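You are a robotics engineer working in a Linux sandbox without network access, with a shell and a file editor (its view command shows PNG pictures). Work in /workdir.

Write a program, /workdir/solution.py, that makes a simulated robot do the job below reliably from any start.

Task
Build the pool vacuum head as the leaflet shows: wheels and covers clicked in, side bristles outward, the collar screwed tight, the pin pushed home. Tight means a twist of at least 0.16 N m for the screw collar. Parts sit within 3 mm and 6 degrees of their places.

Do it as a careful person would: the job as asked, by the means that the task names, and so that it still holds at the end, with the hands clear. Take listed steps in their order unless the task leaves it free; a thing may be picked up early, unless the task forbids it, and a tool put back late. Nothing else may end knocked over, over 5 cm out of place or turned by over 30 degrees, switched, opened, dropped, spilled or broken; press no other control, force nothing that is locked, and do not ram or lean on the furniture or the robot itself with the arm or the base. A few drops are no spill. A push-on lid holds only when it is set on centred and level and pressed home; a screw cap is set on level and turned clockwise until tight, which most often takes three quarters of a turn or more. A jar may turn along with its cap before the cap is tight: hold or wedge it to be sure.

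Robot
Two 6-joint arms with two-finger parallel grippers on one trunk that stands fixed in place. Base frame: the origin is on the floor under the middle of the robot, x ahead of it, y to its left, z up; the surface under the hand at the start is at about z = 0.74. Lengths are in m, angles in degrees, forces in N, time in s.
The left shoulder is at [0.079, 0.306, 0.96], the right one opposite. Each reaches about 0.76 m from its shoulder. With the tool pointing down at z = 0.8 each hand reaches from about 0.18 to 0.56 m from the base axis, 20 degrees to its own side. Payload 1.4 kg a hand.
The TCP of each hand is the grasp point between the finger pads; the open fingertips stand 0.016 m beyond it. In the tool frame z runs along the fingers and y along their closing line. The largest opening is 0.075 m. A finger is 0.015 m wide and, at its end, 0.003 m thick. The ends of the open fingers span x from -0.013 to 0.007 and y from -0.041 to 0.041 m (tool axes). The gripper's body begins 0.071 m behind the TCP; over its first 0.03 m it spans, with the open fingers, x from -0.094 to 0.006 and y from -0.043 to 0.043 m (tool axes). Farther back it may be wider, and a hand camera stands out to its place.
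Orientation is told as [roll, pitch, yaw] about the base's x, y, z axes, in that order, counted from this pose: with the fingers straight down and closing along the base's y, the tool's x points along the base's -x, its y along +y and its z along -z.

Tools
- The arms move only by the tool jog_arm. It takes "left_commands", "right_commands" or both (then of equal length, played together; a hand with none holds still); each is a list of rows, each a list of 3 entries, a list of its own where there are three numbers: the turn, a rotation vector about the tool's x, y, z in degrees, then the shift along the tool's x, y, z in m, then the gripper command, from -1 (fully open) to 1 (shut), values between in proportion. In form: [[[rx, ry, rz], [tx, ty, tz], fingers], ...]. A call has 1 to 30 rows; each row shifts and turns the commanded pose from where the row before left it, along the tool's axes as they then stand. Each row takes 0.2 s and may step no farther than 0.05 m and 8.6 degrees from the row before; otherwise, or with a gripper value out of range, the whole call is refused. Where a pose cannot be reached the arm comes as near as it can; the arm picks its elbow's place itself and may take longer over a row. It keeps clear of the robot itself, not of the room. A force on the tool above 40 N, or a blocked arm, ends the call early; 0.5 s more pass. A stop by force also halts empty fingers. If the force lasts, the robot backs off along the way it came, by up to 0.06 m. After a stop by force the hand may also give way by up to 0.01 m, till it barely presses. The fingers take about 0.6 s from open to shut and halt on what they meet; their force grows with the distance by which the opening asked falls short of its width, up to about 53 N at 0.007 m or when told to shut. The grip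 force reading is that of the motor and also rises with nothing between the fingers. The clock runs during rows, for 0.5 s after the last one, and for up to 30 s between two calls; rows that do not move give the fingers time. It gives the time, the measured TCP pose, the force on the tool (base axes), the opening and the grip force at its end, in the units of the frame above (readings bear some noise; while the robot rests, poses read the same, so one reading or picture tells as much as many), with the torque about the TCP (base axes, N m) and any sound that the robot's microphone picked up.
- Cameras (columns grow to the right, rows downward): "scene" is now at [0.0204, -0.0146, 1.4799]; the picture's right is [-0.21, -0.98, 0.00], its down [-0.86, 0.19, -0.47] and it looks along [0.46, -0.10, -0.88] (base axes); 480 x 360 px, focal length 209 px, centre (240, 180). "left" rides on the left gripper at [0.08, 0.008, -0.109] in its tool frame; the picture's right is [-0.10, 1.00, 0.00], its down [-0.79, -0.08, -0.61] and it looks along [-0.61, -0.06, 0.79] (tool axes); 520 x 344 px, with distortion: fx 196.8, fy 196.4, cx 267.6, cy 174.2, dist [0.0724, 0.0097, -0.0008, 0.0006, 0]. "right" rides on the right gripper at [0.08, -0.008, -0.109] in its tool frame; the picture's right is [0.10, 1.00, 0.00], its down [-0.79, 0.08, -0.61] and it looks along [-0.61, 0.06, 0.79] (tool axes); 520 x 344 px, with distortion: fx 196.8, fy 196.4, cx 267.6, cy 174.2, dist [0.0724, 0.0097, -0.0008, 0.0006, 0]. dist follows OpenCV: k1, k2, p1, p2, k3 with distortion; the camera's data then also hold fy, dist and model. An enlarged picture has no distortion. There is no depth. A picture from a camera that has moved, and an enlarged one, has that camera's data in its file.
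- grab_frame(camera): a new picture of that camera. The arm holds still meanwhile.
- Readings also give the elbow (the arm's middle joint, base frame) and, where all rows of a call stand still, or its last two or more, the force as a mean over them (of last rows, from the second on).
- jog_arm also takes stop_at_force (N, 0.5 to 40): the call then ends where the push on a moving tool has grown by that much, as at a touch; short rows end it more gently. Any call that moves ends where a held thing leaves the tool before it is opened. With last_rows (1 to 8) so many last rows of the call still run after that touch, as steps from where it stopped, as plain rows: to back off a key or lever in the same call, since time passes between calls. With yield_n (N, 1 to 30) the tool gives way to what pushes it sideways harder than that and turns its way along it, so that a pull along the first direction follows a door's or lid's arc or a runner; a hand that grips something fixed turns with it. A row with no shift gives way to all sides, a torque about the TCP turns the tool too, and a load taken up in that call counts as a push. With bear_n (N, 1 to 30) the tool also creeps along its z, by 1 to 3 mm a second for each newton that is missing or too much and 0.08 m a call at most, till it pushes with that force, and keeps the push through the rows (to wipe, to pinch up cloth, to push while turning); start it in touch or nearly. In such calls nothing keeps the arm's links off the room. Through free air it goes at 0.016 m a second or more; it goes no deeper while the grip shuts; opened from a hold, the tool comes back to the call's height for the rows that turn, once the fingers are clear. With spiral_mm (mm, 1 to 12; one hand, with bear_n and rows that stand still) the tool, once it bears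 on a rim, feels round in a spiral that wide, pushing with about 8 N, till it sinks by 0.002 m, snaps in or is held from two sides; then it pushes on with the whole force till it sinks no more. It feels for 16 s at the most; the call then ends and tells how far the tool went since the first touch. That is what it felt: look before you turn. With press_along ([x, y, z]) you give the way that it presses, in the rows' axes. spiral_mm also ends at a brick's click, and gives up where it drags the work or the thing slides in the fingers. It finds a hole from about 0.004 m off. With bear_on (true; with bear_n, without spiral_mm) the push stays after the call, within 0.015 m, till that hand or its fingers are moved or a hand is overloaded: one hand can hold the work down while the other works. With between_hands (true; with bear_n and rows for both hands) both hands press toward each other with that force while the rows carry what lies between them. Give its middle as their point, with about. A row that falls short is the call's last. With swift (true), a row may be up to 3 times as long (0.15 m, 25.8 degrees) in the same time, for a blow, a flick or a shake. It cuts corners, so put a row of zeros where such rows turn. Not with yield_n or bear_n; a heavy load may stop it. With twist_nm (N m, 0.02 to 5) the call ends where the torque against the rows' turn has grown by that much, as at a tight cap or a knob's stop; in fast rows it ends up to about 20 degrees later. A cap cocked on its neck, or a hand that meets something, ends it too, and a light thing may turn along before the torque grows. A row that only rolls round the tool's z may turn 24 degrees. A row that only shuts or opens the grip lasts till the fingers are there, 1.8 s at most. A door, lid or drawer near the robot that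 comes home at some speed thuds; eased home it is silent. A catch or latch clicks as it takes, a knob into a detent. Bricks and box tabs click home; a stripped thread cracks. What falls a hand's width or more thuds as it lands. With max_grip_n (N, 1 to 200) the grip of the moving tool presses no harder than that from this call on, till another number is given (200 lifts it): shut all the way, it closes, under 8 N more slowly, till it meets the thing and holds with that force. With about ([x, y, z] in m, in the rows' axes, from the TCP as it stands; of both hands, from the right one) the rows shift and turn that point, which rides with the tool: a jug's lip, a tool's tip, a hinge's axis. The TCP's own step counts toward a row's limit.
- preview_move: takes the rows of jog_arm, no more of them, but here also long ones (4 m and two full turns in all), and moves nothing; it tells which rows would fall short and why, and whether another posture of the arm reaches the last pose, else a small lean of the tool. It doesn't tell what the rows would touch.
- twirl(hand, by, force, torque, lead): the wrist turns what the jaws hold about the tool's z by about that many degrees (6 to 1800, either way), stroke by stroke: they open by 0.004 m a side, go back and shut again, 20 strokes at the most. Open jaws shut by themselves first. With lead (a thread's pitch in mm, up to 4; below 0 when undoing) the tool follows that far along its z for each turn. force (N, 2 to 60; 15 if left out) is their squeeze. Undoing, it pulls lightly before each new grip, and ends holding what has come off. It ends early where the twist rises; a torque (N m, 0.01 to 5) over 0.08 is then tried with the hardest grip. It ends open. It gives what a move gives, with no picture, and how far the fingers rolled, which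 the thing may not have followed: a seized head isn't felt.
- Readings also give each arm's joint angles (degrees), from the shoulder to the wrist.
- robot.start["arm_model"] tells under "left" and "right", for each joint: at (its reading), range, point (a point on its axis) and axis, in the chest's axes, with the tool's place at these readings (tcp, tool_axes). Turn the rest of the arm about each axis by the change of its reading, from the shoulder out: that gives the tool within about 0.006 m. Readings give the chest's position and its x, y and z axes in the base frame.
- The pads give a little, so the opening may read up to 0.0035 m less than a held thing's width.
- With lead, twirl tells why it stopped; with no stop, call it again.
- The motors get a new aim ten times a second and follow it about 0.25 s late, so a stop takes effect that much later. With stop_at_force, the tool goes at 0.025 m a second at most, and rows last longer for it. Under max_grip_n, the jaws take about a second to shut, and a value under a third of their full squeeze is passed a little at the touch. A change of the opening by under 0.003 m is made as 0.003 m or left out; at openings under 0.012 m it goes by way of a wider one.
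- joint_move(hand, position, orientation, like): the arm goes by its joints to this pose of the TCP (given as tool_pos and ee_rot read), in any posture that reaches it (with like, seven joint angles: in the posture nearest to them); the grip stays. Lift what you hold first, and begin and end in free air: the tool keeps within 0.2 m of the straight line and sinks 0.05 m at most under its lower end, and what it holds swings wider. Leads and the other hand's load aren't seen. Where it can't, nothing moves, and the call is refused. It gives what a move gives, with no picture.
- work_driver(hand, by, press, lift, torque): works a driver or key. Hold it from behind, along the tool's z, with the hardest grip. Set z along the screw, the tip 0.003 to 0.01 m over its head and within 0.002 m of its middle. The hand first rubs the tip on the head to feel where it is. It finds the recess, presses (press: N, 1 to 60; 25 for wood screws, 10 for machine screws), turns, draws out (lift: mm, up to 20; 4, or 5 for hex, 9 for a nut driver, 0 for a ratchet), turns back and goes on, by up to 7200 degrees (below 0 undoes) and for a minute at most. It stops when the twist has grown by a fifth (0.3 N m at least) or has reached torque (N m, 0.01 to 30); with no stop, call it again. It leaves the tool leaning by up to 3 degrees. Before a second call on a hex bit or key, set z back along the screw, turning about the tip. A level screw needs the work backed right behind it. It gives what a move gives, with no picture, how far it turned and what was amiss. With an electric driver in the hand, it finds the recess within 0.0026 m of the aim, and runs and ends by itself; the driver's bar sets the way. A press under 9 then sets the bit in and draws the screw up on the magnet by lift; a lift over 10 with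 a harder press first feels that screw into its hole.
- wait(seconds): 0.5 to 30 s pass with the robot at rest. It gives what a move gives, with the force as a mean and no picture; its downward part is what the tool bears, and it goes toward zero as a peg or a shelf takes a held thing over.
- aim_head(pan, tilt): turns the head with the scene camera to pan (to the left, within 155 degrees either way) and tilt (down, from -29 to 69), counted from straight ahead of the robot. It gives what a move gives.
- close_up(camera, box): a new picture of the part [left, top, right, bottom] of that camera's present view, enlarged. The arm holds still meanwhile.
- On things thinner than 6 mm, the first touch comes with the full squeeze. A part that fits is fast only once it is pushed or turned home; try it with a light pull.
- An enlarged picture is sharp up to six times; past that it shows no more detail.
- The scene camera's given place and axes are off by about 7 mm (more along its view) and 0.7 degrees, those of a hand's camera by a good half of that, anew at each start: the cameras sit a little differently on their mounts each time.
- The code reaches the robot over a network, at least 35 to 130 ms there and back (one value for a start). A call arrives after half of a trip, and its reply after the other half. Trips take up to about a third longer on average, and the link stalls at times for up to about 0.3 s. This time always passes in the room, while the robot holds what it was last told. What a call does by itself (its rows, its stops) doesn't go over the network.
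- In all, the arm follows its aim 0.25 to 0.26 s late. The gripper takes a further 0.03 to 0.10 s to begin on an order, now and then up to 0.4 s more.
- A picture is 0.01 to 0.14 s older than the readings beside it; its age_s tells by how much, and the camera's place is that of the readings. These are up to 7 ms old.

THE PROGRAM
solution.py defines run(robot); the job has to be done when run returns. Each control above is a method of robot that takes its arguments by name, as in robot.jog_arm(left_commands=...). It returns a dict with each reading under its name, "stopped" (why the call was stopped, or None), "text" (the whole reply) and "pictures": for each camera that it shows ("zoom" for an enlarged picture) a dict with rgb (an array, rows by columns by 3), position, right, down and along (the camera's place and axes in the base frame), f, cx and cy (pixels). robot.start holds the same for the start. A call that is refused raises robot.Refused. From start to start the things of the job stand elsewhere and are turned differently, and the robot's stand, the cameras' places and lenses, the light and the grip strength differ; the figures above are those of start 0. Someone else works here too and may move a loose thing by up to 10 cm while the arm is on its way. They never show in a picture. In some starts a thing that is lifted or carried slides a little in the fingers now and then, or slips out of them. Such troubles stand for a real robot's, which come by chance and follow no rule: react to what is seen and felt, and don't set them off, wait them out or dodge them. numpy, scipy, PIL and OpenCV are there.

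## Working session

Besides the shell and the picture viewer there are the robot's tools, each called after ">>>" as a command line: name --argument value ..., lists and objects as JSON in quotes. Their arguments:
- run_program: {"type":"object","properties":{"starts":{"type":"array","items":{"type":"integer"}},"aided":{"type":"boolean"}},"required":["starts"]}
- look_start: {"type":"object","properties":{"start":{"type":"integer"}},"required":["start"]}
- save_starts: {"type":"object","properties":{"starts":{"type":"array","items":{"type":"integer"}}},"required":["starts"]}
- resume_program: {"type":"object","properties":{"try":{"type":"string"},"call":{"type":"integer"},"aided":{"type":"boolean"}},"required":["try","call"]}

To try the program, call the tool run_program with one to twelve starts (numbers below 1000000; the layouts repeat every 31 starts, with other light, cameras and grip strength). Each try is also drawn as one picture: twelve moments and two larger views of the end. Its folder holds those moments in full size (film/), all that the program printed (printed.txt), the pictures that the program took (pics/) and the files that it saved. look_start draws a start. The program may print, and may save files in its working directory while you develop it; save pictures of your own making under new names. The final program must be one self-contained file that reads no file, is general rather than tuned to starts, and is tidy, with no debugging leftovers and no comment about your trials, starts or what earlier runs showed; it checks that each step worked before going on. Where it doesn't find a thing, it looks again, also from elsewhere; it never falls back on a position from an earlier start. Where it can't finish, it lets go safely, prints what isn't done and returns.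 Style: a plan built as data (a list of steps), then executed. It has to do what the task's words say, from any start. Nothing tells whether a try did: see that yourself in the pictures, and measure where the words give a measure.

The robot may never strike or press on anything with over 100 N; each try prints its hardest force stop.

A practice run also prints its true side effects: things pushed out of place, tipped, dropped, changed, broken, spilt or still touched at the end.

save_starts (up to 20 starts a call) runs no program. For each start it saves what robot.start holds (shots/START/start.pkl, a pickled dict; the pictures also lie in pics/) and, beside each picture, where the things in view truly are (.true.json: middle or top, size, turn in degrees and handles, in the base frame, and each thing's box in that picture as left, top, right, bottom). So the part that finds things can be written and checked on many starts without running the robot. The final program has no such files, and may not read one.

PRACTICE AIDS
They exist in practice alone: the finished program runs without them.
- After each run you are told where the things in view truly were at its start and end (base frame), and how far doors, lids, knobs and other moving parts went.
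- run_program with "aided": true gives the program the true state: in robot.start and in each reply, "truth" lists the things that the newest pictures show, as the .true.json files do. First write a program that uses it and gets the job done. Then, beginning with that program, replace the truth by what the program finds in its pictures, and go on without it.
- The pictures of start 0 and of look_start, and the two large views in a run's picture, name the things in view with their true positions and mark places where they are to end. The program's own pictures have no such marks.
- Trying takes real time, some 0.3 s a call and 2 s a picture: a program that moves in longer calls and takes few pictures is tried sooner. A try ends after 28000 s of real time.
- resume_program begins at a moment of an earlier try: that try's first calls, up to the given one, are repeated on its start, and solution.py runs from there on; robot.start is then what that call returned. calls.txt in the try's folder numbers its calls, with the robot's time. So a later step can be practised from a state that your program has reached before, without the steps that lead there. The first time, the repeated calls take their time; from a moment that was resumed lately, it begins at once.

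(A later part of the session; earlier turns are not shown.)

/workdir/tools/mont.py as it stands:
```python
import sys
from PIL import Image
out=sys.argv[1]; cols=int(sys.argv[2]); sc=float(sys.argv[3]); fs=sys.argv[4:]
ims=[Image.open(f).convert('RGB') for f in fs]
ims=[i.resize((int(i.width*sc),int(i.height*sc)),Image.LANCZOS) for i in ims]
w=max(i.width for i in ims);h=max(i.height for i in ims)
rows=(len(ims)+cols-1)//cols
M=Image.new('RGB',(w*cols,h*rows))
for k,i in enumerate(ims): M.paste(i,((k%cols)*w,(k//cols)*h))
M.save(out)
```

View /workdir/tmp/a.png

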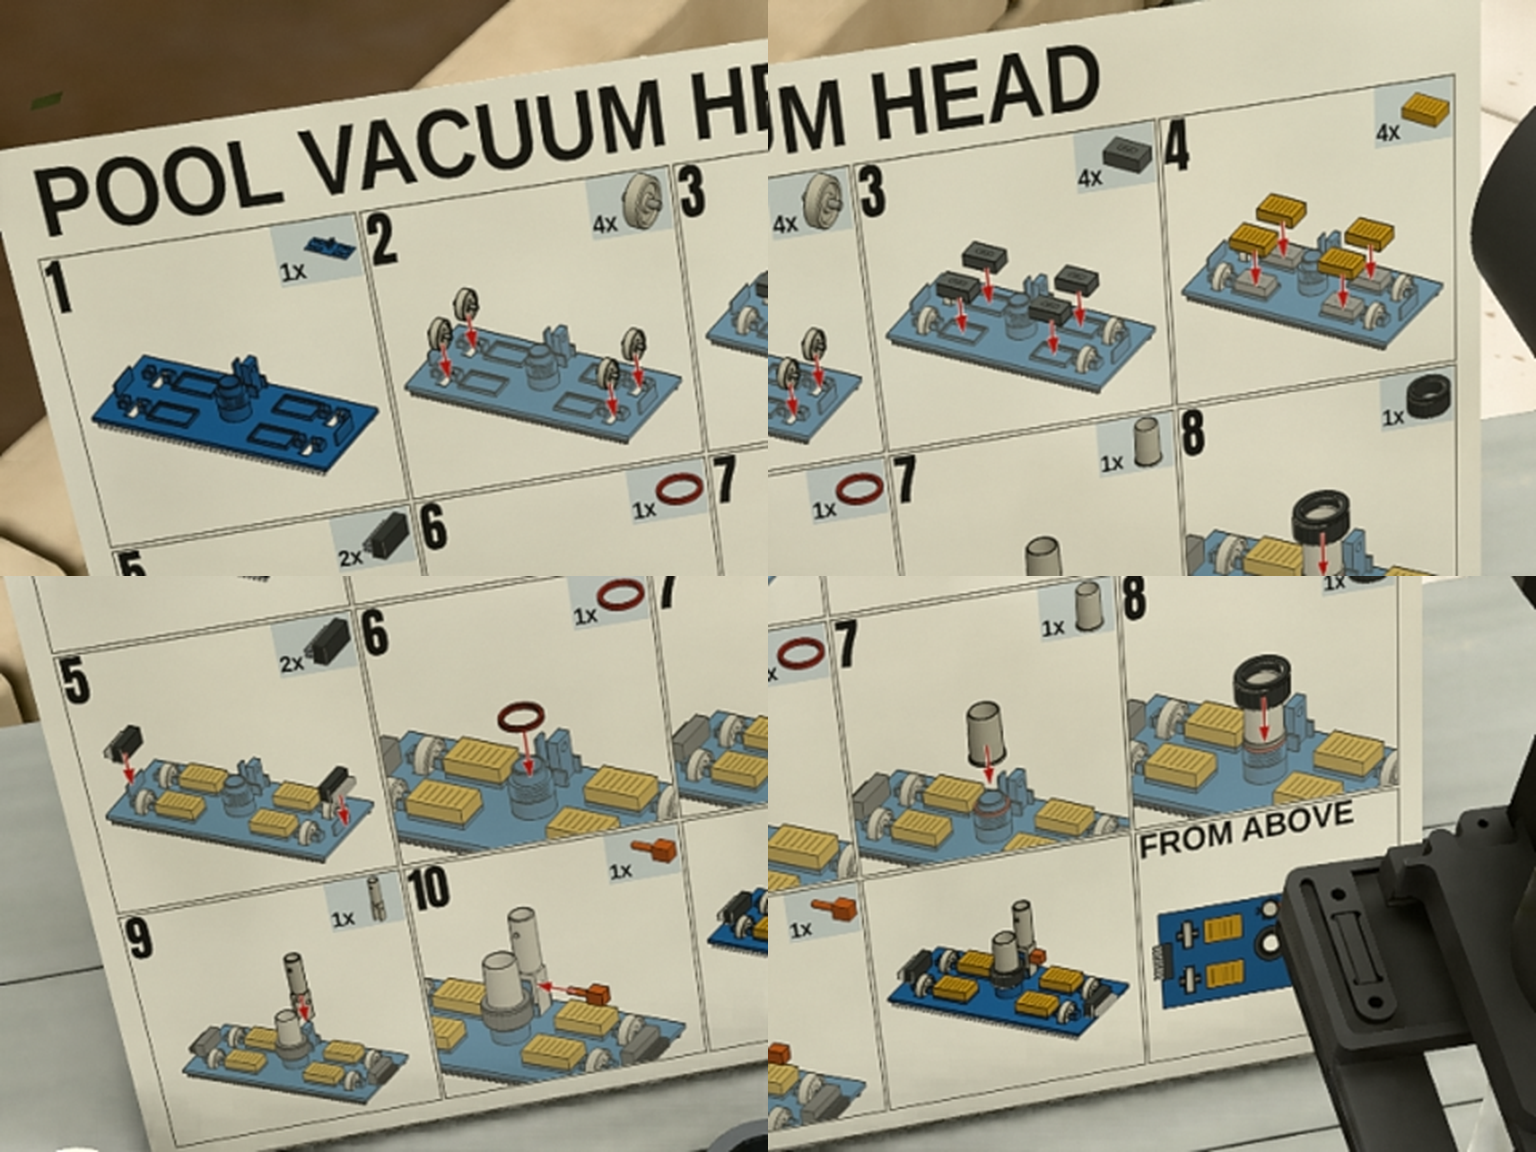

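View /workdir/tmp/b.png

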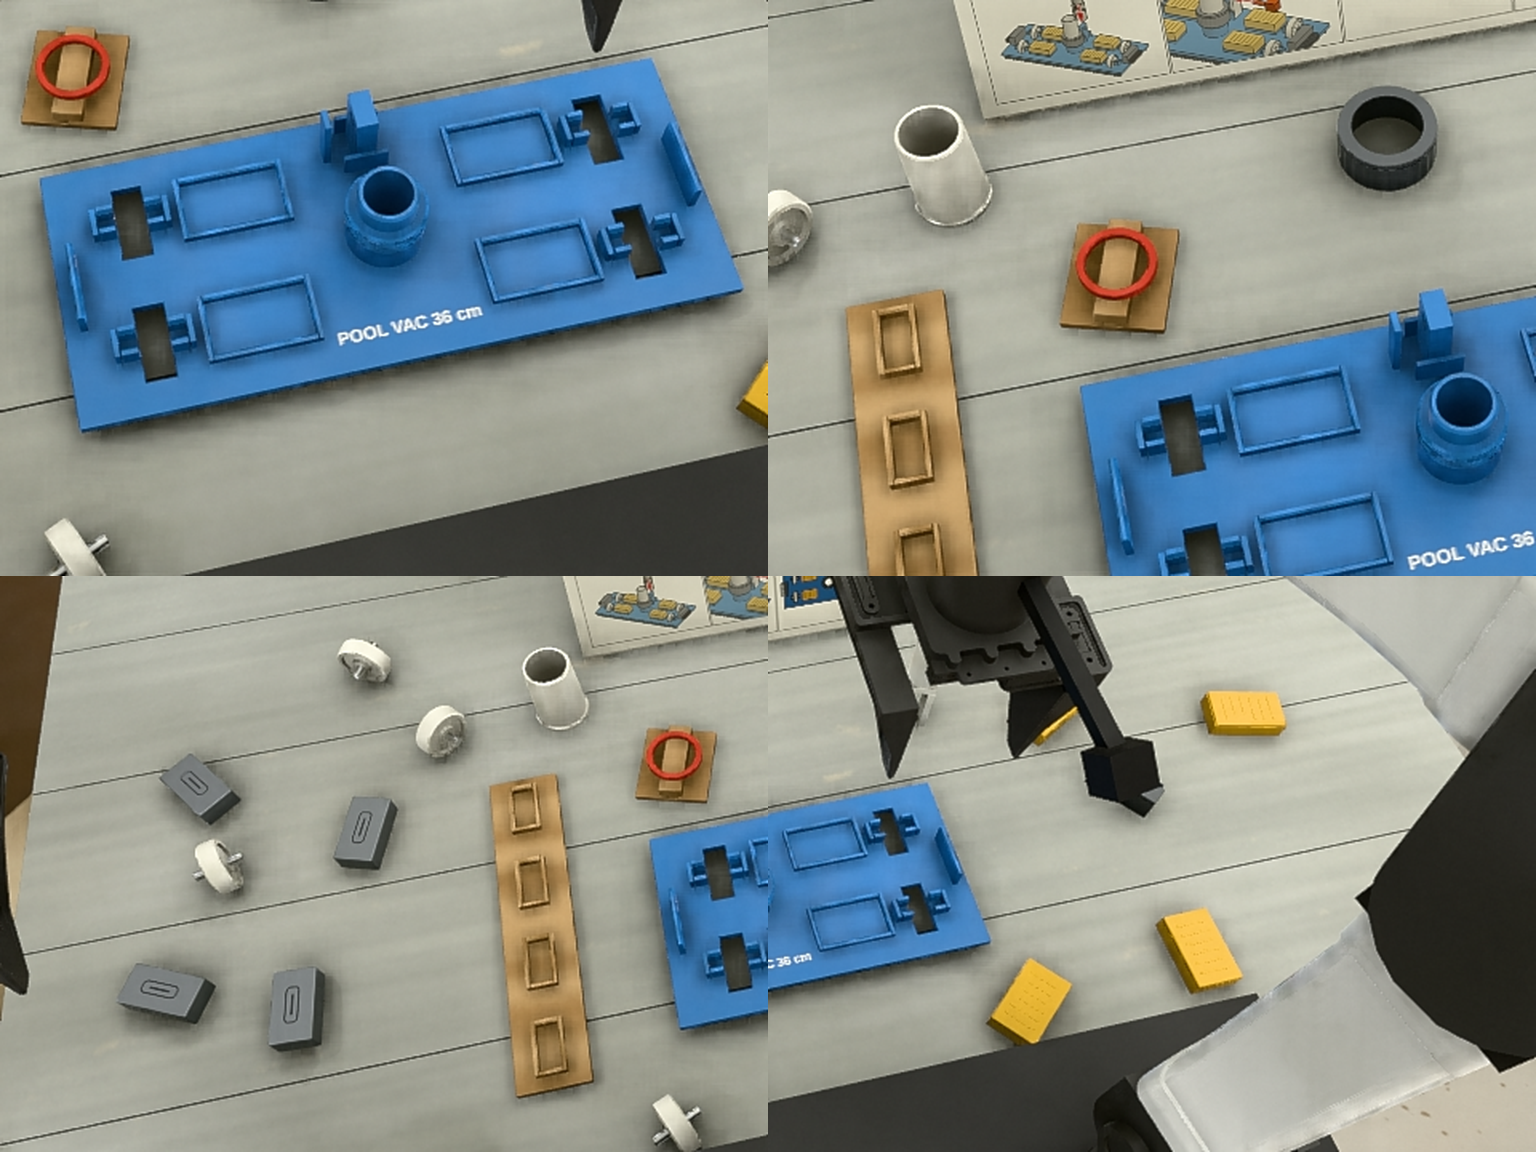

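View /workdir/runs/002_start0/film.png

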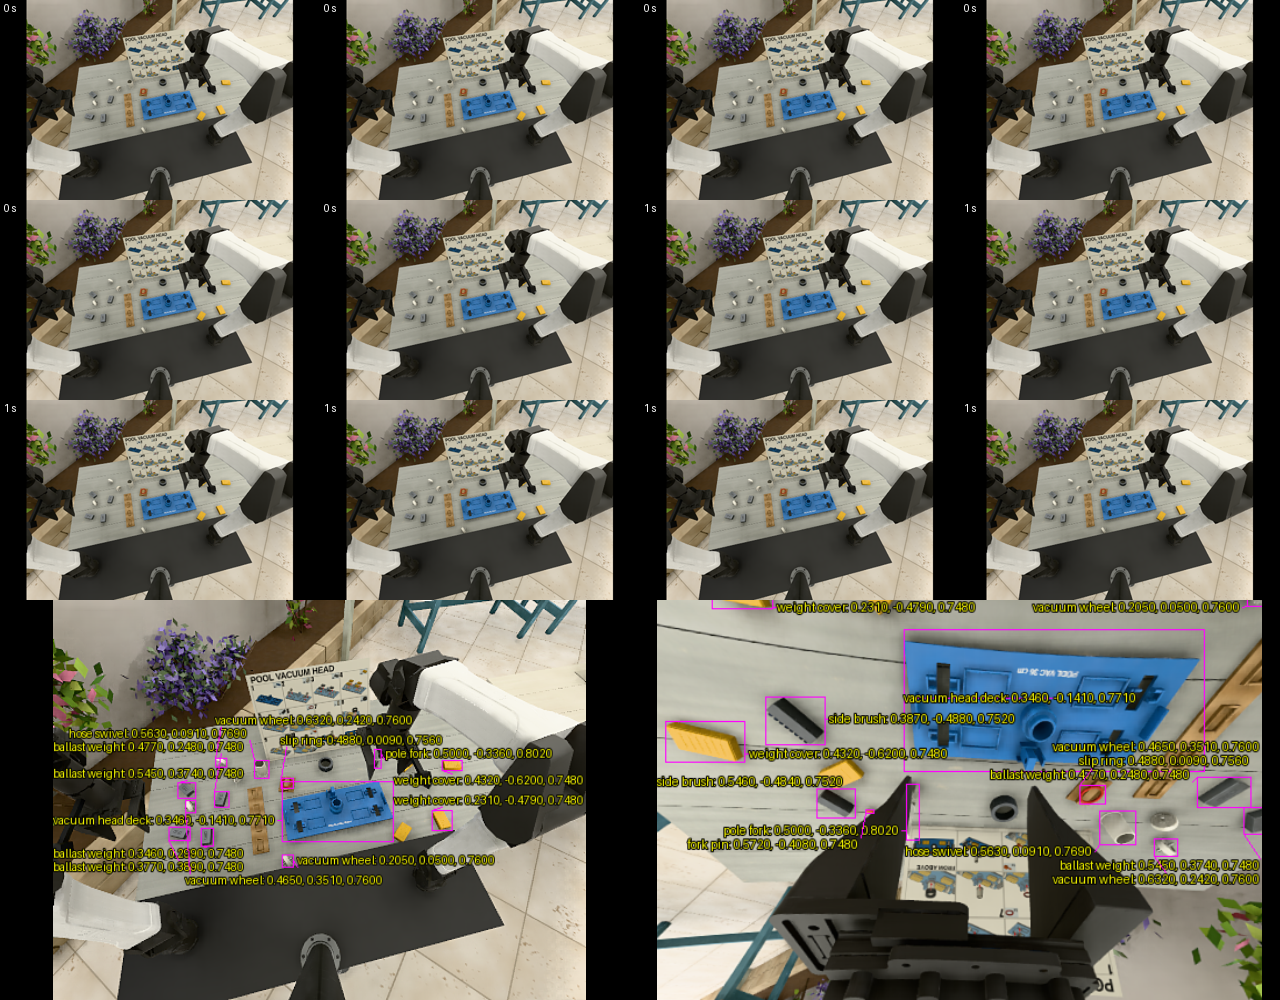

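```bash
cd /workdir; python3 tools/mont.py tmp/a.png 4 0.9 $(for i in 1 2 3 4 5 6 7 8 9 10 11 12; do echo shots/$i/pics/000_scene.png; done); python3 - <<'EOF'
import pickle, json
for i in range(20):
    s=pickle.load(open(f'/workdir/shots/{i}/start.pkl','rb'))
    seen={}
    for c in ('scene','left','right'):
        for t in json.load(open(f'/workdir/shots/{i}/pics/000_{c}.true.json'))['things']:
            seen[(t['name'],tuple(t['centre']))]=t
    print(i, s['head pan, tilt'], s['chest position'], s['pictures']['scene']['position'], s['pictures']['scene']['f'], s['pictures']['left']['f'],len(seen))
    d={}
    for (n,c),t in seen.items(): d.setdefault(n,[]).append((c[0],c[1],t['yaw']) + ((t['tilt'],) if t['tilt'] else ()))
    print('    ', '; '.join(f"{n.split()[-1]} {v}" for n,v in sorted(d.items())))
EOF
```

```text
0 [-12.3, 62.2] [-0.0, -0.0001, 0.9601] [ 0.0204 -0.0146  1.4799] 209.1 196.8 16
     weight [(0.545, 0.374, 38.0), (0.346, 0.299, -3.0), (0.477, 0.248, -17.0), (0.377, 0.389, -115.0)]; pin [(0.572, -0.408, 64.0)]; swivel [(0.563, 0.091, 89.0)]; fork [(0.5, -0.336, -109.0)]; brush [(0.387, -0.488, -52.0), (0.546, -0.484, -46.0)]; ring [(0.488, 0.009, -107.0)]; deck [(0.346, -0.141, -90.0)]; wheel [(0.205, 0.05, 114.0), (0.465, 0.351, -73.0), (0.632, 0.242, -27.0)]; cover [(0.432, -0.62, 76.0), (0.231, -0.479, 1.0)]
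1 [-6.3, 63.8] [-0.0001, 0.0, 0.96] [ 0.0194 -0.0071  1.478 ] 212.3 196.8 16
     weight [(0.278, 0.285, -24.0), (0.387, 0.45, -81.0), (0.335, 0.357, -68.0), (0.626, 0.396, -109.0)]; pin [(0.569, -0.375, 80.0)]; swivel [(0.549, -0.109, -87.0)]; fork [(0.561, -0.296, -109.0)]; brush [(0.3, -0.452, -93.0), (0.479, -0.367, 149.0)]; ring [(0.525, 0.025, -108.0)]; deck [(0.381, -0.106, -90.0)]; wheel [(0.307, 0.095, 167.0, 128), (0.254, 0.2, 100.0), (0.591, 0.152, -34.0)]; cover [(0.269, -0.364, 57.0), (0.264, -0.571, 134.0)]
2 [-2.7, 66.4] [0.0001, -0.0001, 0.96] [ 0.0161 -0.0029  1.475 ] 201.3 196.8 16
     weight [(0.584, 0.265, 121.0), (0.32, 0.473, -127.0), (0.539, 0.38, 68.0), (0.268, 0.358, 47.0)]; pin [(0.268, -0.318, -120.0)]; swivel [(0.462, -0.308, 166.0)]; fork [(0.49, -0.239, -92.0)]; brush [(0.243, -0.505, 28.0), (0.429, -0.388, -74.0)]; ring [(0.52, 0.076, -86.0)]; deck [(0.346, -0.071, -90.0)]; wheel [(0.435, 0.118, 174.0, 71), (0.524, 0.194, -147.0), (0.396, 0.386, -111.0)]; cover [(0.592, -0.356, -43.0), (0.338, -0.418, 49.0)]
3 [2.0, 64.6] [-0.0001, -0.0, 0.9601] [0.0186 0.0022 1.4771] 240.1 196.8 16
     weight [(0.612, 0.455, -56.0), (0.283, 0.392, 46.0), (0.587, 0.577, 31.0), (0.52, 0.521, -13.0)]; pin [(0.414, -0.314, 102.0)]; swivel [(0.577, 0.244, -162.0)]; fork [(0.535, -0.174, -91.0)]; brush [(0.426, -0.47, 44.0), (0.608, -0.202, -143.0)]; ring [(0.536, 0.155, -90.0)]; deck [(0.381, 0.035, -90.0)]; wheel [(0.479, 0.245, 33.0), (0.357, 0.48, 118.0)]; cover [(0.35, -0.263, -122.0), (0.297, -0.408, -85.0), (0.464, -0.238, -71.0)]
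4 [1.7, 62.0] [0.0, -0.0001, 0.9599] [0.0222 0.002  1.4801] 211.6 196.8 16
     weight [(0.399, 0.461, -92.0), (0.33, 0.288, -152.0), (0.324, 0.167, -18.0), (0.351, 0.38, 21.0)]; pin [(0.549, -0.292, 163.0)]; swivel [(0.628, 0.007, -58.0)]; fork [(0.585, -0.216, -61.0)]; brush [(0.68, -0.354, -11.0), (0.482, -0.381, 147.0)]; ring [(0.606, 0.099, -108.0)]; deck [(0.452, -0.035, -90.0)]; wheel [(0.507, 0.339, -141.0), (0.581, 0.36, 54.0), (0.674, 0.283, 51.0)]; cover [(0.436, -0.462, -88.0), (0.545, -0.457, 39.0)]
5 [8.9, 60.5] [-0.0001, 0.0, 0.9601] [0.0233 0.0108 1.4818] 189.4 196.8 16
     weight [(0.299, 0.422, 138.0), (0.473, 0.628, 95.0), (0.488, 0.481, 33.0), (0.715, 0.474, -168.0)]; pin [(0.378, -0.409, 118.0)]; swivel [(0.536, 0.13, -115.0)]; fork [(0.56, -0.114, -94.0)]; brush [(0.624, -0.153, 94.0), (0.585, -0.379, -2.0)]; ring [(0.591, 0.232, -97.0)]; deck [(0.416, 0.071, -90.0)]; wheel [(0.278, 0.516, -53.0), (0.584, 0.468, 143.0), (0.515, 0.557, 119.0)]; cover [(0.415, -0.349, 15.0), (0.493, -0.203, -38.0)]
6 [10.5, 63.8] [0.0001, 0.0001, 0.96] [0.0187 0.012  1.478 ] 218.2 196.8 16
     weight [(0.608, 0.43, 26.0), (0.31, 0.528, -80.0), (0.247, 0.318, 143.0), (0.349, 0.6, -174.0)]; pin [(0.241, -0.117, 125.0)]; swivel [(0.557, 0.146, -100.0)]; fork [(0.538, -0.053, -70.0)]; brush [(0.297, -0.322, -80.0), (0.488, -0.364, -48.0)]; ring [(0.537, 0.244, -86.0)]; deck [(0.381, 0.106, -90.0)]; wheel [(0.272, 0.437, 147.0), (0.376, 0.376, -90.0, 7), (0.394, 0.673, -134.0)]; cover [(0.576, -0.154, 124.0), (0.492, -0.12, -55.0)]
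7 [-1.1, 66.5] [0.0, -0.0, 0.9601] [ 1.610e-02 -1.200e-03  1.475e+00] 225.2 196.8 16
     weight [(0.357, 0.492, -22.0), (0.332, 0.403, 109.0), (0.598, 0.339, -48.0), (0.653, 0.263, -147.0)]; swivel [(0.606, -0.254, -130.0)]; fork [(0.553, -0.185, -96.0)]; brush [(0.37, -0.452, 48.0), (0.347, -0.243, -125.0)]; ring [(0.566, 0.139, -86.0)]; deck [(0.416, 0.0, -90.0)]; wheel [(0.425, 0.328, -104.0, 122), (0.511, 0.193, 154.0, 97), (0.475, 0.445, 79.0)]; cover [(0.394, -0.368, -76.0), (0.575, -0.337, 56.0), (0.5, -0.42, 29.0)]
8 [2.9, 62.6] [-0.0001, 0.0001, 0.9601] [0.0213 0.0034 1.4794] 196.6 196.8 16
     weight [(0.331, 0.54, 53.0), (0.714, 0.326, 0.0), (0.591, 0.376, 160.0), (0.532, 0.501, 172.0)]; pin [(0.491, -0.238, 139.0)]; swivel [(0.581, 0.024, -61.0)]; fork [(0.562, -0.195, -83.0)]; brush [(0.513, -0.444, 178.0), (0.392, -0.309, -64.0)]; ring [(0.577, 0.137, -108.0)]; deck [(0.416, 0.0, -90.0)]; wheel [(0.484, 0.389, -96.0), (0.362, 0.45, -121.0), (0.632, 0.248, -153.0)]; cover [(0.307, -0.208, -68.0), (0.617, -0.298, 102.0)]
9 [5.8, 64.4] [0.0001, 0.0002, 0.96] [0.0186 0.0065 1.4773] 186.3 196.8 16
     weight [(0.246, 0.447, -12.0), (0.377, 0.479, -139.0), (0.64, 0.457, -1.0), (0.426, 0.57, -1.0)]; swivel [(0.516, -0.244, -175.0)]; fork [(0.534, -0.156, -92.0)]; brush [(0.27, -0.208, 61.0), (0.632, -0.26, -157.0)]; ring [(0.525, 0.17, -73.0)]; deck [(0.381, 0.035, -90.0)]; wheel [(0.254, 0.234, -126.0), (0.576, 0.259, -154.0), (0.542, 0.407, -106.0), (0.565, 0.516, -70.0)]; cover [(0.371, -0.333, 17.0), (0.468, -0.357, 51.0)]
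10 [-5.0, 62.7] [0.0001, 0.0001, 0.9601] [ 0.0209 -0.0058  1.4792] 191.0 196.8 16
     weight [(0.443, 0.351, 84.0), (0.281, 0.244, 122.0), (0.626, 0.325, -78.0), (0.376, 0.32, -33.0)]; pin [(0.47, -0.527, -9.0)]; swivel [(0.513, -0.068, -96.0)]; fork [(0.541, -0.323, -81.0)]; brush [(0.409, -0.471, -131.0), (0.556, -0.584, 59.0)]; ring [(0.571, -0.021, -90.0)]; deck [(0.416, -0.141, -90.0)]; wheel [(0.328, 0.177, -112.0), (0.661, 0.194, 112.0), (0.636, 0.121, -137.0)]; cover [(0.486, -0.41, -109.0), (0.314, -0.405, 154.0)]
11 [6.4, 64.6] [-0.0, 0.0002, 0.96] [0.0184 0.0073 1.4771] 229.8 196.8 16
     weight [(0.232, 0.342, 77.0), (0.442, 0.509, 68.0), (0.606, 0.385, -147.0), (0.546, 0.423, -111.0)]; swivel [(0.48, 0.052, -99.0)]; fork [(0.544, -0.155, -106.0)]; brush [(0.269, -0.372, -97.0), (0.456, -0.365, 139.0)]; ring [(0.538, 0.177, -80.0)]; deck [(0.381, 0.035, -90.0)]; wheel [(0.291, 0.384, 124.0), (0.614, 0.286, 76.0), (0.269, 0.483, 64.0)]; cover [(0.28, -0.176, -59.0), (0.333, -0.255, -1.0), (0.486, -0.437, -6.0)]
12 [-7.2, 63.9] [0.0, -0.0001, 0.96] [ 0.0191 -0.0082  1.4779] 229.5 196.8 16
     weight [(0.249, 0.294, -131.0), (0.453, 0.349, -105.0), (0.608, 0.13, -118.0), (0.493, 0.444, 121.0)]; pin [(0.268, -0.376, 165.0)]; swivel [(0.525, -0.07, -95.0)]; fork [(0.5, -0.294, -105.0)]; brush [(0.575, -0.491, 176.0), (0.455, -0.481, -5.0)]; ring [(0.556, 0.045, -101.0)]; deck [(0.381, -0.106, -90.0)]; wheel [(0.262, 0.19, 138.0), (0.611, 0.246, -143.0), (0.412, 0.223, -81.0, 59)]; cover [(0.43, -0.41, 40.0), (0.261, -0.502, 105.0)]
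13 [-0.9, 66.4] [-0.0001, -0.0001, 0.96] [ 1.620e-02 -1.000e-03  1.475e+00] 196.7 196.8 16
     weight [(0.389, 0.338, 8.0), (0.316, 0.453, -61.0), (0.614, 0.289, -42.0), (0.555, 0.432, 41.0)]; pin [(0.361, -0.444, 15.0)]; swivel [(0.536, 0.066, -97.0)]; fork [(0.474, -0.183, -104.0)]; brush [(0.59, -0.488, -91.0)]; ring [(0.495, 0.14, -88.0)]; deck [(0.346, 0.0, -90.0)]; wheel [(0.456, 0.424, 164.0), (0.216, 0.425, 139.0), (0.442, 0.208, -140.0)]; cover [(0.426, -0.274, -4.0), (0.268, -0.463, 164.0), (0.287, -0.289, -153.0)]
14 [-5.1, 64.0] [0.0001, 0.0001, 0.9599] [ 0.0192 -0.0058  1.4778] 231.2 196.8 16
     weight [(0.359, 0.477, 44.0), (0.35, 0.347, 8.0), (0.281, 0.289, -36.0), (0.622, 0.327, -76.0)]; pin [(0.461, -0.519, 155.0)]; swivel [(0.574, 0.113, 155.0)]; fork [(0.544, -0.307, -123.0)]; brush [(0.467, -0.399, -139.0), (0.305, -0.545, 62.0)]; ring [(0.539, 0.016, -61.0)]; deck [(0.381, -0.106, -90.0)]; wheel [(0.251, 0.217, 3.0), (0.506, 0.274, -39.0), (0.493, 0.097, 59.0)]; cover [(0.294, -0.366, -115.0), (0.439, -0.629, -28.0)]
15 [-7.7, 65.2] [0.0001, 0.0001, 0.96] [ 0.0173 -0.0086  1.4764] 239.3 196.8 16
     weight [(0.261, 0.13, -11.0), (0.27, 0.265, -75.0), (0.467, 0.257, -125.0), (0.489, 0.373, -160.0)]; pin [(0.629, -0.463, -172.0)]; swivel [(0.62, 0.109, -130.0)]; fork [(0.545, -0.349, -117.0)]; brush [(0.484, -0.622, -60.0), (0.492, -0.467, -159.0)]; ring [(0.537, -0.052, -94.0)]; deck [(0.381, -0.177, -90.0)]; wheel [(0.241, 0.029, 149.0), (0.408, 0.304, -72.0), (0.513, -0.008, 0.0, 173)]; cover [(0.286, -0.423, -78.0), (0.254, -0.718, -36.0)]
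16 [9.3, 63.9] [0.0002, 0.0, 0.9601] [0.0188 0.0106 1.4779] 226.2 196.8 16
     weight [(0.548, 0.512, -25.0), (0.365, 0.644, 86.0), (0.362, 0.481, 2.0), (0.584, 0.338, 40.0)]; pin [(0.686, -0.23, 131.0)]; swivel [(0.499, 0.149, -92.0)]; fork [(0.556, -0.092, -103.0)]; brush [(0.602, -0.203, -39.0), (0.578, -0.37, 136.0)]; ring [(0.536, 0.226, -90.0)]; deck [(0.381, 0.106, -90.0)]; wheel [(0.467, 0.439, 97.0), (0.604, 0.582, 154.0), (0.247, 0.501, -51.0)]; cover [(0.453, -0.213, 174.0), (0.313, -0.171, 142.0)]
17 [-3.9, 64.3] [0.0001, -0.0001, 0.96] [ 0.0189 -0.0045  1.4773] 209.4 196.8 16
     weight [(0.324, 0.374, -61.0), (0.32, 0.492, -15.0), (0.595, 0.284, -56.0), (0.506, 0.391, -173.0)]; pin [(0.496, -0.418, 151.0)]; swivel [(0.58, -0.042, -69.0)]; fork [(0.548, -0.234, -69.0)]; brush [(0.546, -0.474, 57.0), (0.326, -0.565, 168.0)]; ring [(0.543, 0.093, -83.0)]; deck [(0.381, -0.035, -90.0)]; wheel [(0.503, 0.278, -96.0), (0.276, 0.128, 158.0, 94), (0.384, 0.291, -13.0)]; cover [(0.647, -0.326, -1.0), (0.276, -0.331, -154.0)]
18 [3.0, 64.6] [0.0001, 0.0001, 0.9599] [0.0187 0.0034 1.4771] 241.6 196.8 16
     weight [(0.249, 0.349, -132.0), (0.629, 0.345, -169.0), (0.539, 0.555, -158.0), (0.369, 0.507, -128.0)]; pin [(0.262, -0.205, -116.0)]; swivel [(0.583, 0.268, 122.0)]; fork [(0.528, -0.144, -67.0)]; brush [(0.368, -0.34, -111.0), (0.334, -0.421, 28.0)]; ring [(0.53, 0.183, -101.0)]; deck [(0.381, 0.035, -90.0)]; wheel [(0.342, 0.427, 84.0), (0.263, 0.235, -122.0), (0.488, 0.252, 127.0)]; cover [(0.573, -0.202, -28.0), (0.271, -0.315, -99.0)]
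19 [-4.0, 61.8] [-0.0001, -0.0001, 0.9599] [ 0.0222 -0.0048  1.4803] 184.6 196.8 16
     weight [(0.46, 0.229, 8.0), (0.423, 0.438, -119.0), (0.342, 0.308, -12.0), (0.511, 0.461, -110.0)]; swivel [(0.655, -0.085, -61.0)]; brush [(0.438, -0.505, -91.0), (0.623, -0.356, 156.0)]; ring [(0.604, 0.029, -93.0)]; deck [(0.452, -0.106, -90.0)]; wheel [(0.705, 0.214, 162.0), (0.606, 0.274, -108.0), (0.543, 0.373, 36.0), (0.324, 0.221, 94.0)]; cover [(0.386, -0.388, -136.0), (0.343, -0.53, -56.0), (0.529, -0.398, -49.0)]
```

View /workdir/tmp/a.png

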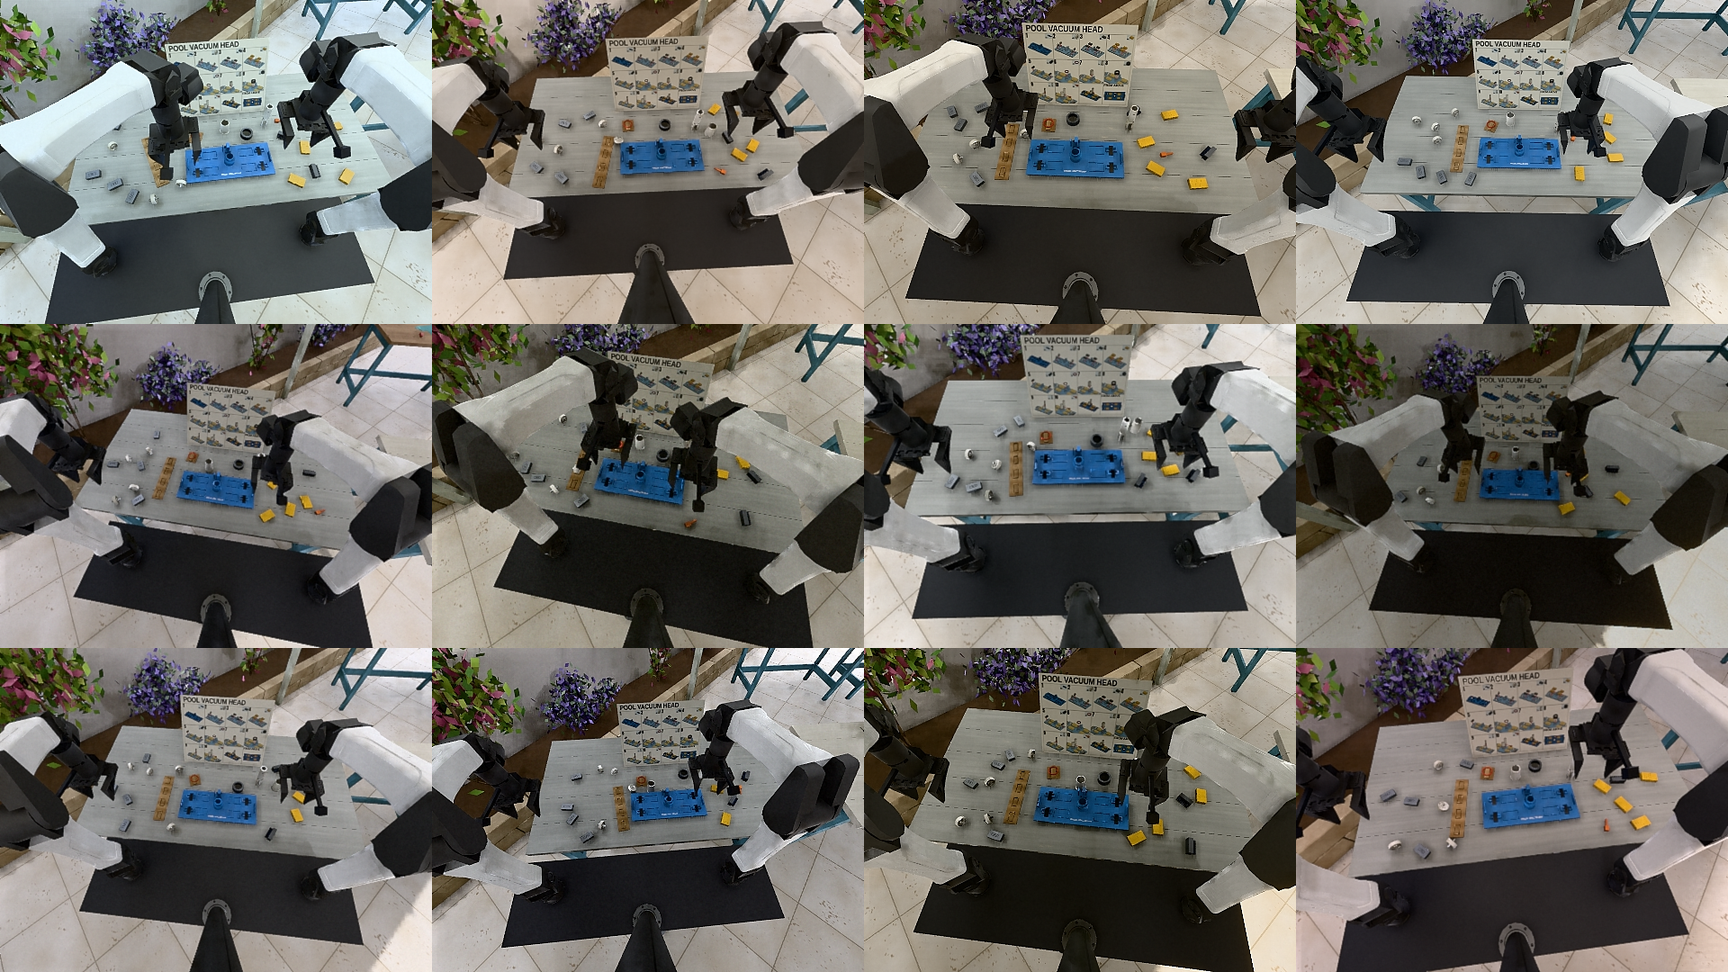

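```bash
cd /workdir; cat > solution.py <<'EOF'
import pickle, time
import numpy as np
def show(tag, r, t0):
    print('---',tag, 'real %.2f'%(time.time()-t0), 'pics', list(r.get('pictures',{}).keys()), 'stopped', r['stopped'])
    print('  ', {k:v for k,v in r.items() if k.startswith('right') or k=='time'})
def run(robot):
    t0=time.time(); r=robot.jog_arm(right_commands=[[[0,0,0],[0,0,0],-1]]); show('zero',r,t0); print(r['text'])
    for i in range(2):
        t0=time.time(); r=robot.jog_arm(right_commands=[[[0,0,0],[0,0,0],-1]]); show('zero',r,t0)
    t0=time.time(); r=robot.jog_arm(right_commands=[[[0,0,0],[0,0.025,0.025],-1]]*4); show('move',r,t0)
    t0=time.time(); r=robot.jog_arm(right_commands=[[[0,0,0],[0,0,0],-1]]); show('zero',r,t0)
    t0=time.time(); r=robot.wait(seconds=2); show('wait',r,t0)
    for i in range(8):
        t0=time.time(); r=robot.jog_arm(right_commands=[[[0,0,0],[0,-0.001,0],-1]]); show('1mm',r,t0)
    t0=time.time(); r=robot.grab_frame(camera='right'); show('grab',r,t0); print(r['text'])
    t0=time.time(); r=robot.close_up(camera='right',box=[130,0,390,172]); show('zoom',r,t0); print(r['text']); print({k:(v if k!='rgb' else v.shape) for k,v in r['pictures']['zoom'].items()})
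    t0=time.time(); r=robot.close_up(camera='right',box=[0,0,520,344]); show('zoom',r,t0); print(r['text']); print({k:(v if k!='rgb' else v.shape) for k,v in r['pictures']['zoom'].items()})
    t0=time.time(); r=robot.preview_move(right_commands=[[[0,0,0],[-0.4,0,0],-1]]); print(r, time.time()-t0)
    t0=time.time(); r=robot.joint_move(hand='right',position=[0.35,-0.14,0.9],orientation=[0,0,60]); show('jm',r,t0); print(r['text'])
    t0=time.time(); r=robot.jog_arm(right_commands=[[[0,0,0],[0,0,0],1]]); show('shut',r,t0)
    t0=time.time(); r=robot.aim_head(pan=0,tilt=60); show('head',r,t0); print(r['text'])
EOF
```

```text
(no output)
```

>>> run_program --starts '[0]'

```text
start 0: the program ran to its end; ended at 18 s after 21 calls; force stops 0; side effects: none; picture: runs/003_start0/film.png
truly, at the start (base frame, m): vacuum head deck middle [0.346, -0.141, 0.771], turned -90.0 degrees; ballast weight middle [0.545, 0.374, 0.748], turned 38.0 degrees; ballast weight middle [0.346, 0.299, 0.748], turned -3.0 degrees; ballast weight middle [0.477, 0.248, 0.748], turned -17.0 degrees; ballast weight middle [0.377, 0.389, 0.748], turned -115.0 degrees; side brush middle [0.387, -0.488, 0.752], turned -52.0 degrees; side brush middle [0.546, -0.484, 0.752], turned -46.0 degrees; slip ring middle [0.488, 0.009, 0.756], turned -107.0 degrees; hose swivel middle [0.563, 0.091, 0.769], turned 89.0 degrees; pole fork middle [0.5, -0.336, 0.802], turned -109.0 degrees; fork pin middle [0.572, -0.408, 0.748], turned 64.0 degrees; vacuum wheel middle [0.205, 0.05, 0.76], turned 114.0 degrees; weight cover middle [0.432, -0.62, 0.748], turned 76.0 degrees; vacuum wheel middle [0.465, 0.351, 0.76], turned -73.0 degrees; weight cover middle [0.231, -0.479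, 0.748], turned 1.0 degrees; vacuum wheel middle [0.632, 0.242, 0.76], turned -27.0 degrees
truly, at the end (base frame, m): vacuum head deck middle [0.346, -0.141, 0.771], turned -90.0 degrees; ballast weight middle [0.545, 0.374, 0.748], turned 38.0 degrees; ballast weight middle [0.346, 0.299, 0.748], turned -3.0 degrees; ballast weight middle [0.477, 0.248, 0.748], turned -17.0 degrees; ballast weight middle [0.377, 0.389, 0.748], turned -115.0 degrees; side brush middle [0.387, -0.488, 0.752], turned -52.0 degrees; side brush middle [0.546, -0.484, 0.752], turned -46.0 degrees; slip ring middle [0.488, 0.009, 0.756], turned -107.0 degrees; hose swivel middle [0.563, 0.091, 0.769], turned 89.0 degrees; pole fork middle [0.5, -0.336, 0.802], turned -109.0 degrees; fork pin middle [0.572, -0.408, 0.748], turned 64.0 degrees; vacuum wheel middle [0.205, 0.05, 0.76], turned 114.0 degrees; vacuum wheel middle [0.465, 0.351, 0.76], turned -73.0 degrees; vacuum wheel middle [0.632, 0.242, 0.76], turned -27.0 degrees; weight cover middle [0.218, -0.334, 0.748], turned 130.0 degrees; vacuum wheel middle [0.549, 0.184, 0.76], turned 42.0 degrees
0.14, -0.09, -0.1], 'right_gripper_width': 0.0751, 'right_grasp_force': 0.1, 'right_joint angles': [32.0, 22.1, 0.0, 95.8, 60.0, 89.7, -22.8], 'right_elbow': [0.1611, -0.237, 1.205]}
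time: 15.2
left_tool_pos: [0.2989, 0.3918, 0.9621]
left_ee_rot: [0.5, 2.2, 0.8]
left_wrist_force: [-0.1, 0.3, 0.1]
left_moment: [-0.01, -0.02, 0.0]
left_gripper_width: 0.0751
left_grasp_force: 0.0
left_joint angles: [-17.4, 7.5, 0.0, 101.1, 73.3, 91.1, -16.6]
left_elbow: [0.1119, 0.316, 1.222]
right_tool_pos: [0.3499, -0.1378, 0.9014]
right_ee_rot: [-0.5, -2.0, 54.9]
right_wrist_force: [-7.3, -4.8, -2.6]
right_moment: [0.14, -0.09, -0.1]
right_gripper_width: 0.0751
right_grasp_force: 0.1
right_joint angles: [32.0, 22.1, 0.0, 95.8, 60.0, 89.7, -22.8]
right_elbow: [0.1611, -0.237, 1.205]
chest position: [-0.0, -0.0001, 0.9601]
chest axes: [[1.0, 0.0, 0.0], [0.0, 1.0, 0.0], [0.0, 0.0, 1.0]]
head pan, tilt: [-12.3, 62.2]
--- shut real 0.62 pics [] stopped None
   {'time': 16.4, 'right_tool_pos': [0.3503, -0.1407, 0.9008], 'right_ee_rot': [-0.2, -1.1, 58.9], 'right_wrist_force': [-5.9, -3.6, -2.0], 'right_mean force': [-6.63, -5.07, -1.8], 'right_moment': [0.06, -0.03, -0.08], 'right_gripper_width': 0.0, 'right_grasp_force': 40.9, 'right_joint angles': [32.1, 22.5, 0.0, 95.6, 60.8, 89.7, -26.8], 'right_elbow': [0.162, -0.236, 1.2038], "right joints allow a turn about the tool's z of": [150.0, -90.0]}
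--- head real 0.65 pics [] stopped None
   {'time': 17.6, 'right_tool_pos': [0.3504, -0.1406, 0.9009], 'right_ee_rot': [-0.2, -1.1, 58.9], 'right_wrist_force': [-5.4, -4.5, -2.4], 'right_moment': [0.07, -0.07, -0.07], 'right_gripper_width': 0.0, 'right_grasp_force': 40.6, 'right_joint angles': [32.1, 22.5, 0.0, 95.6, 60.8, 89.7, -26.9], 'right_elbow': [0.162, -0.236, 1.2038]}
time: 17.6
left_tool_pos: [0.2989, 0.3918, 0.9621]
left_ee_rot: [0.5, 2.2, 0.8]
left_wrist_force: [0.2, 0.2, -0.3]
left_moment: [-0.01, 0.02, 0.0]
left_gripper_width: 0.0751
left_grasp_force: 0.1
left_joint angles: [-17.4, 7.5, 0.0, 101.1, 73.3, 91.1, -16.6]
left_elbow: [0.1119, 0.316, 1.222]
right_tool_pos: [0.3504, -0.1406, 0.9009]
right_ee_rot: [-0.2, -1.1, 58.9]
right_wrist_force: [-5.4, -4.5, -2.4]
right_moment: [0.07, -0.07, -0.07]
right_gripper_width: 0.0
right_grasp_force: 40.6
right_joint angles: [32.1, 22.5, 0.0, 95.6, 60.8, 89.7, -26.9]
right_elbow: [0.162, -0.236, 1.2038]
chest position: [-0.0, -0.0001, 0.9601]
chest axes: [[1.0, 0.0, 0.0], [0.0, 1.0, 0.0], [0.0, 0.0, 1.0]]
head pan, tilt: [0.0, 60.1]
```

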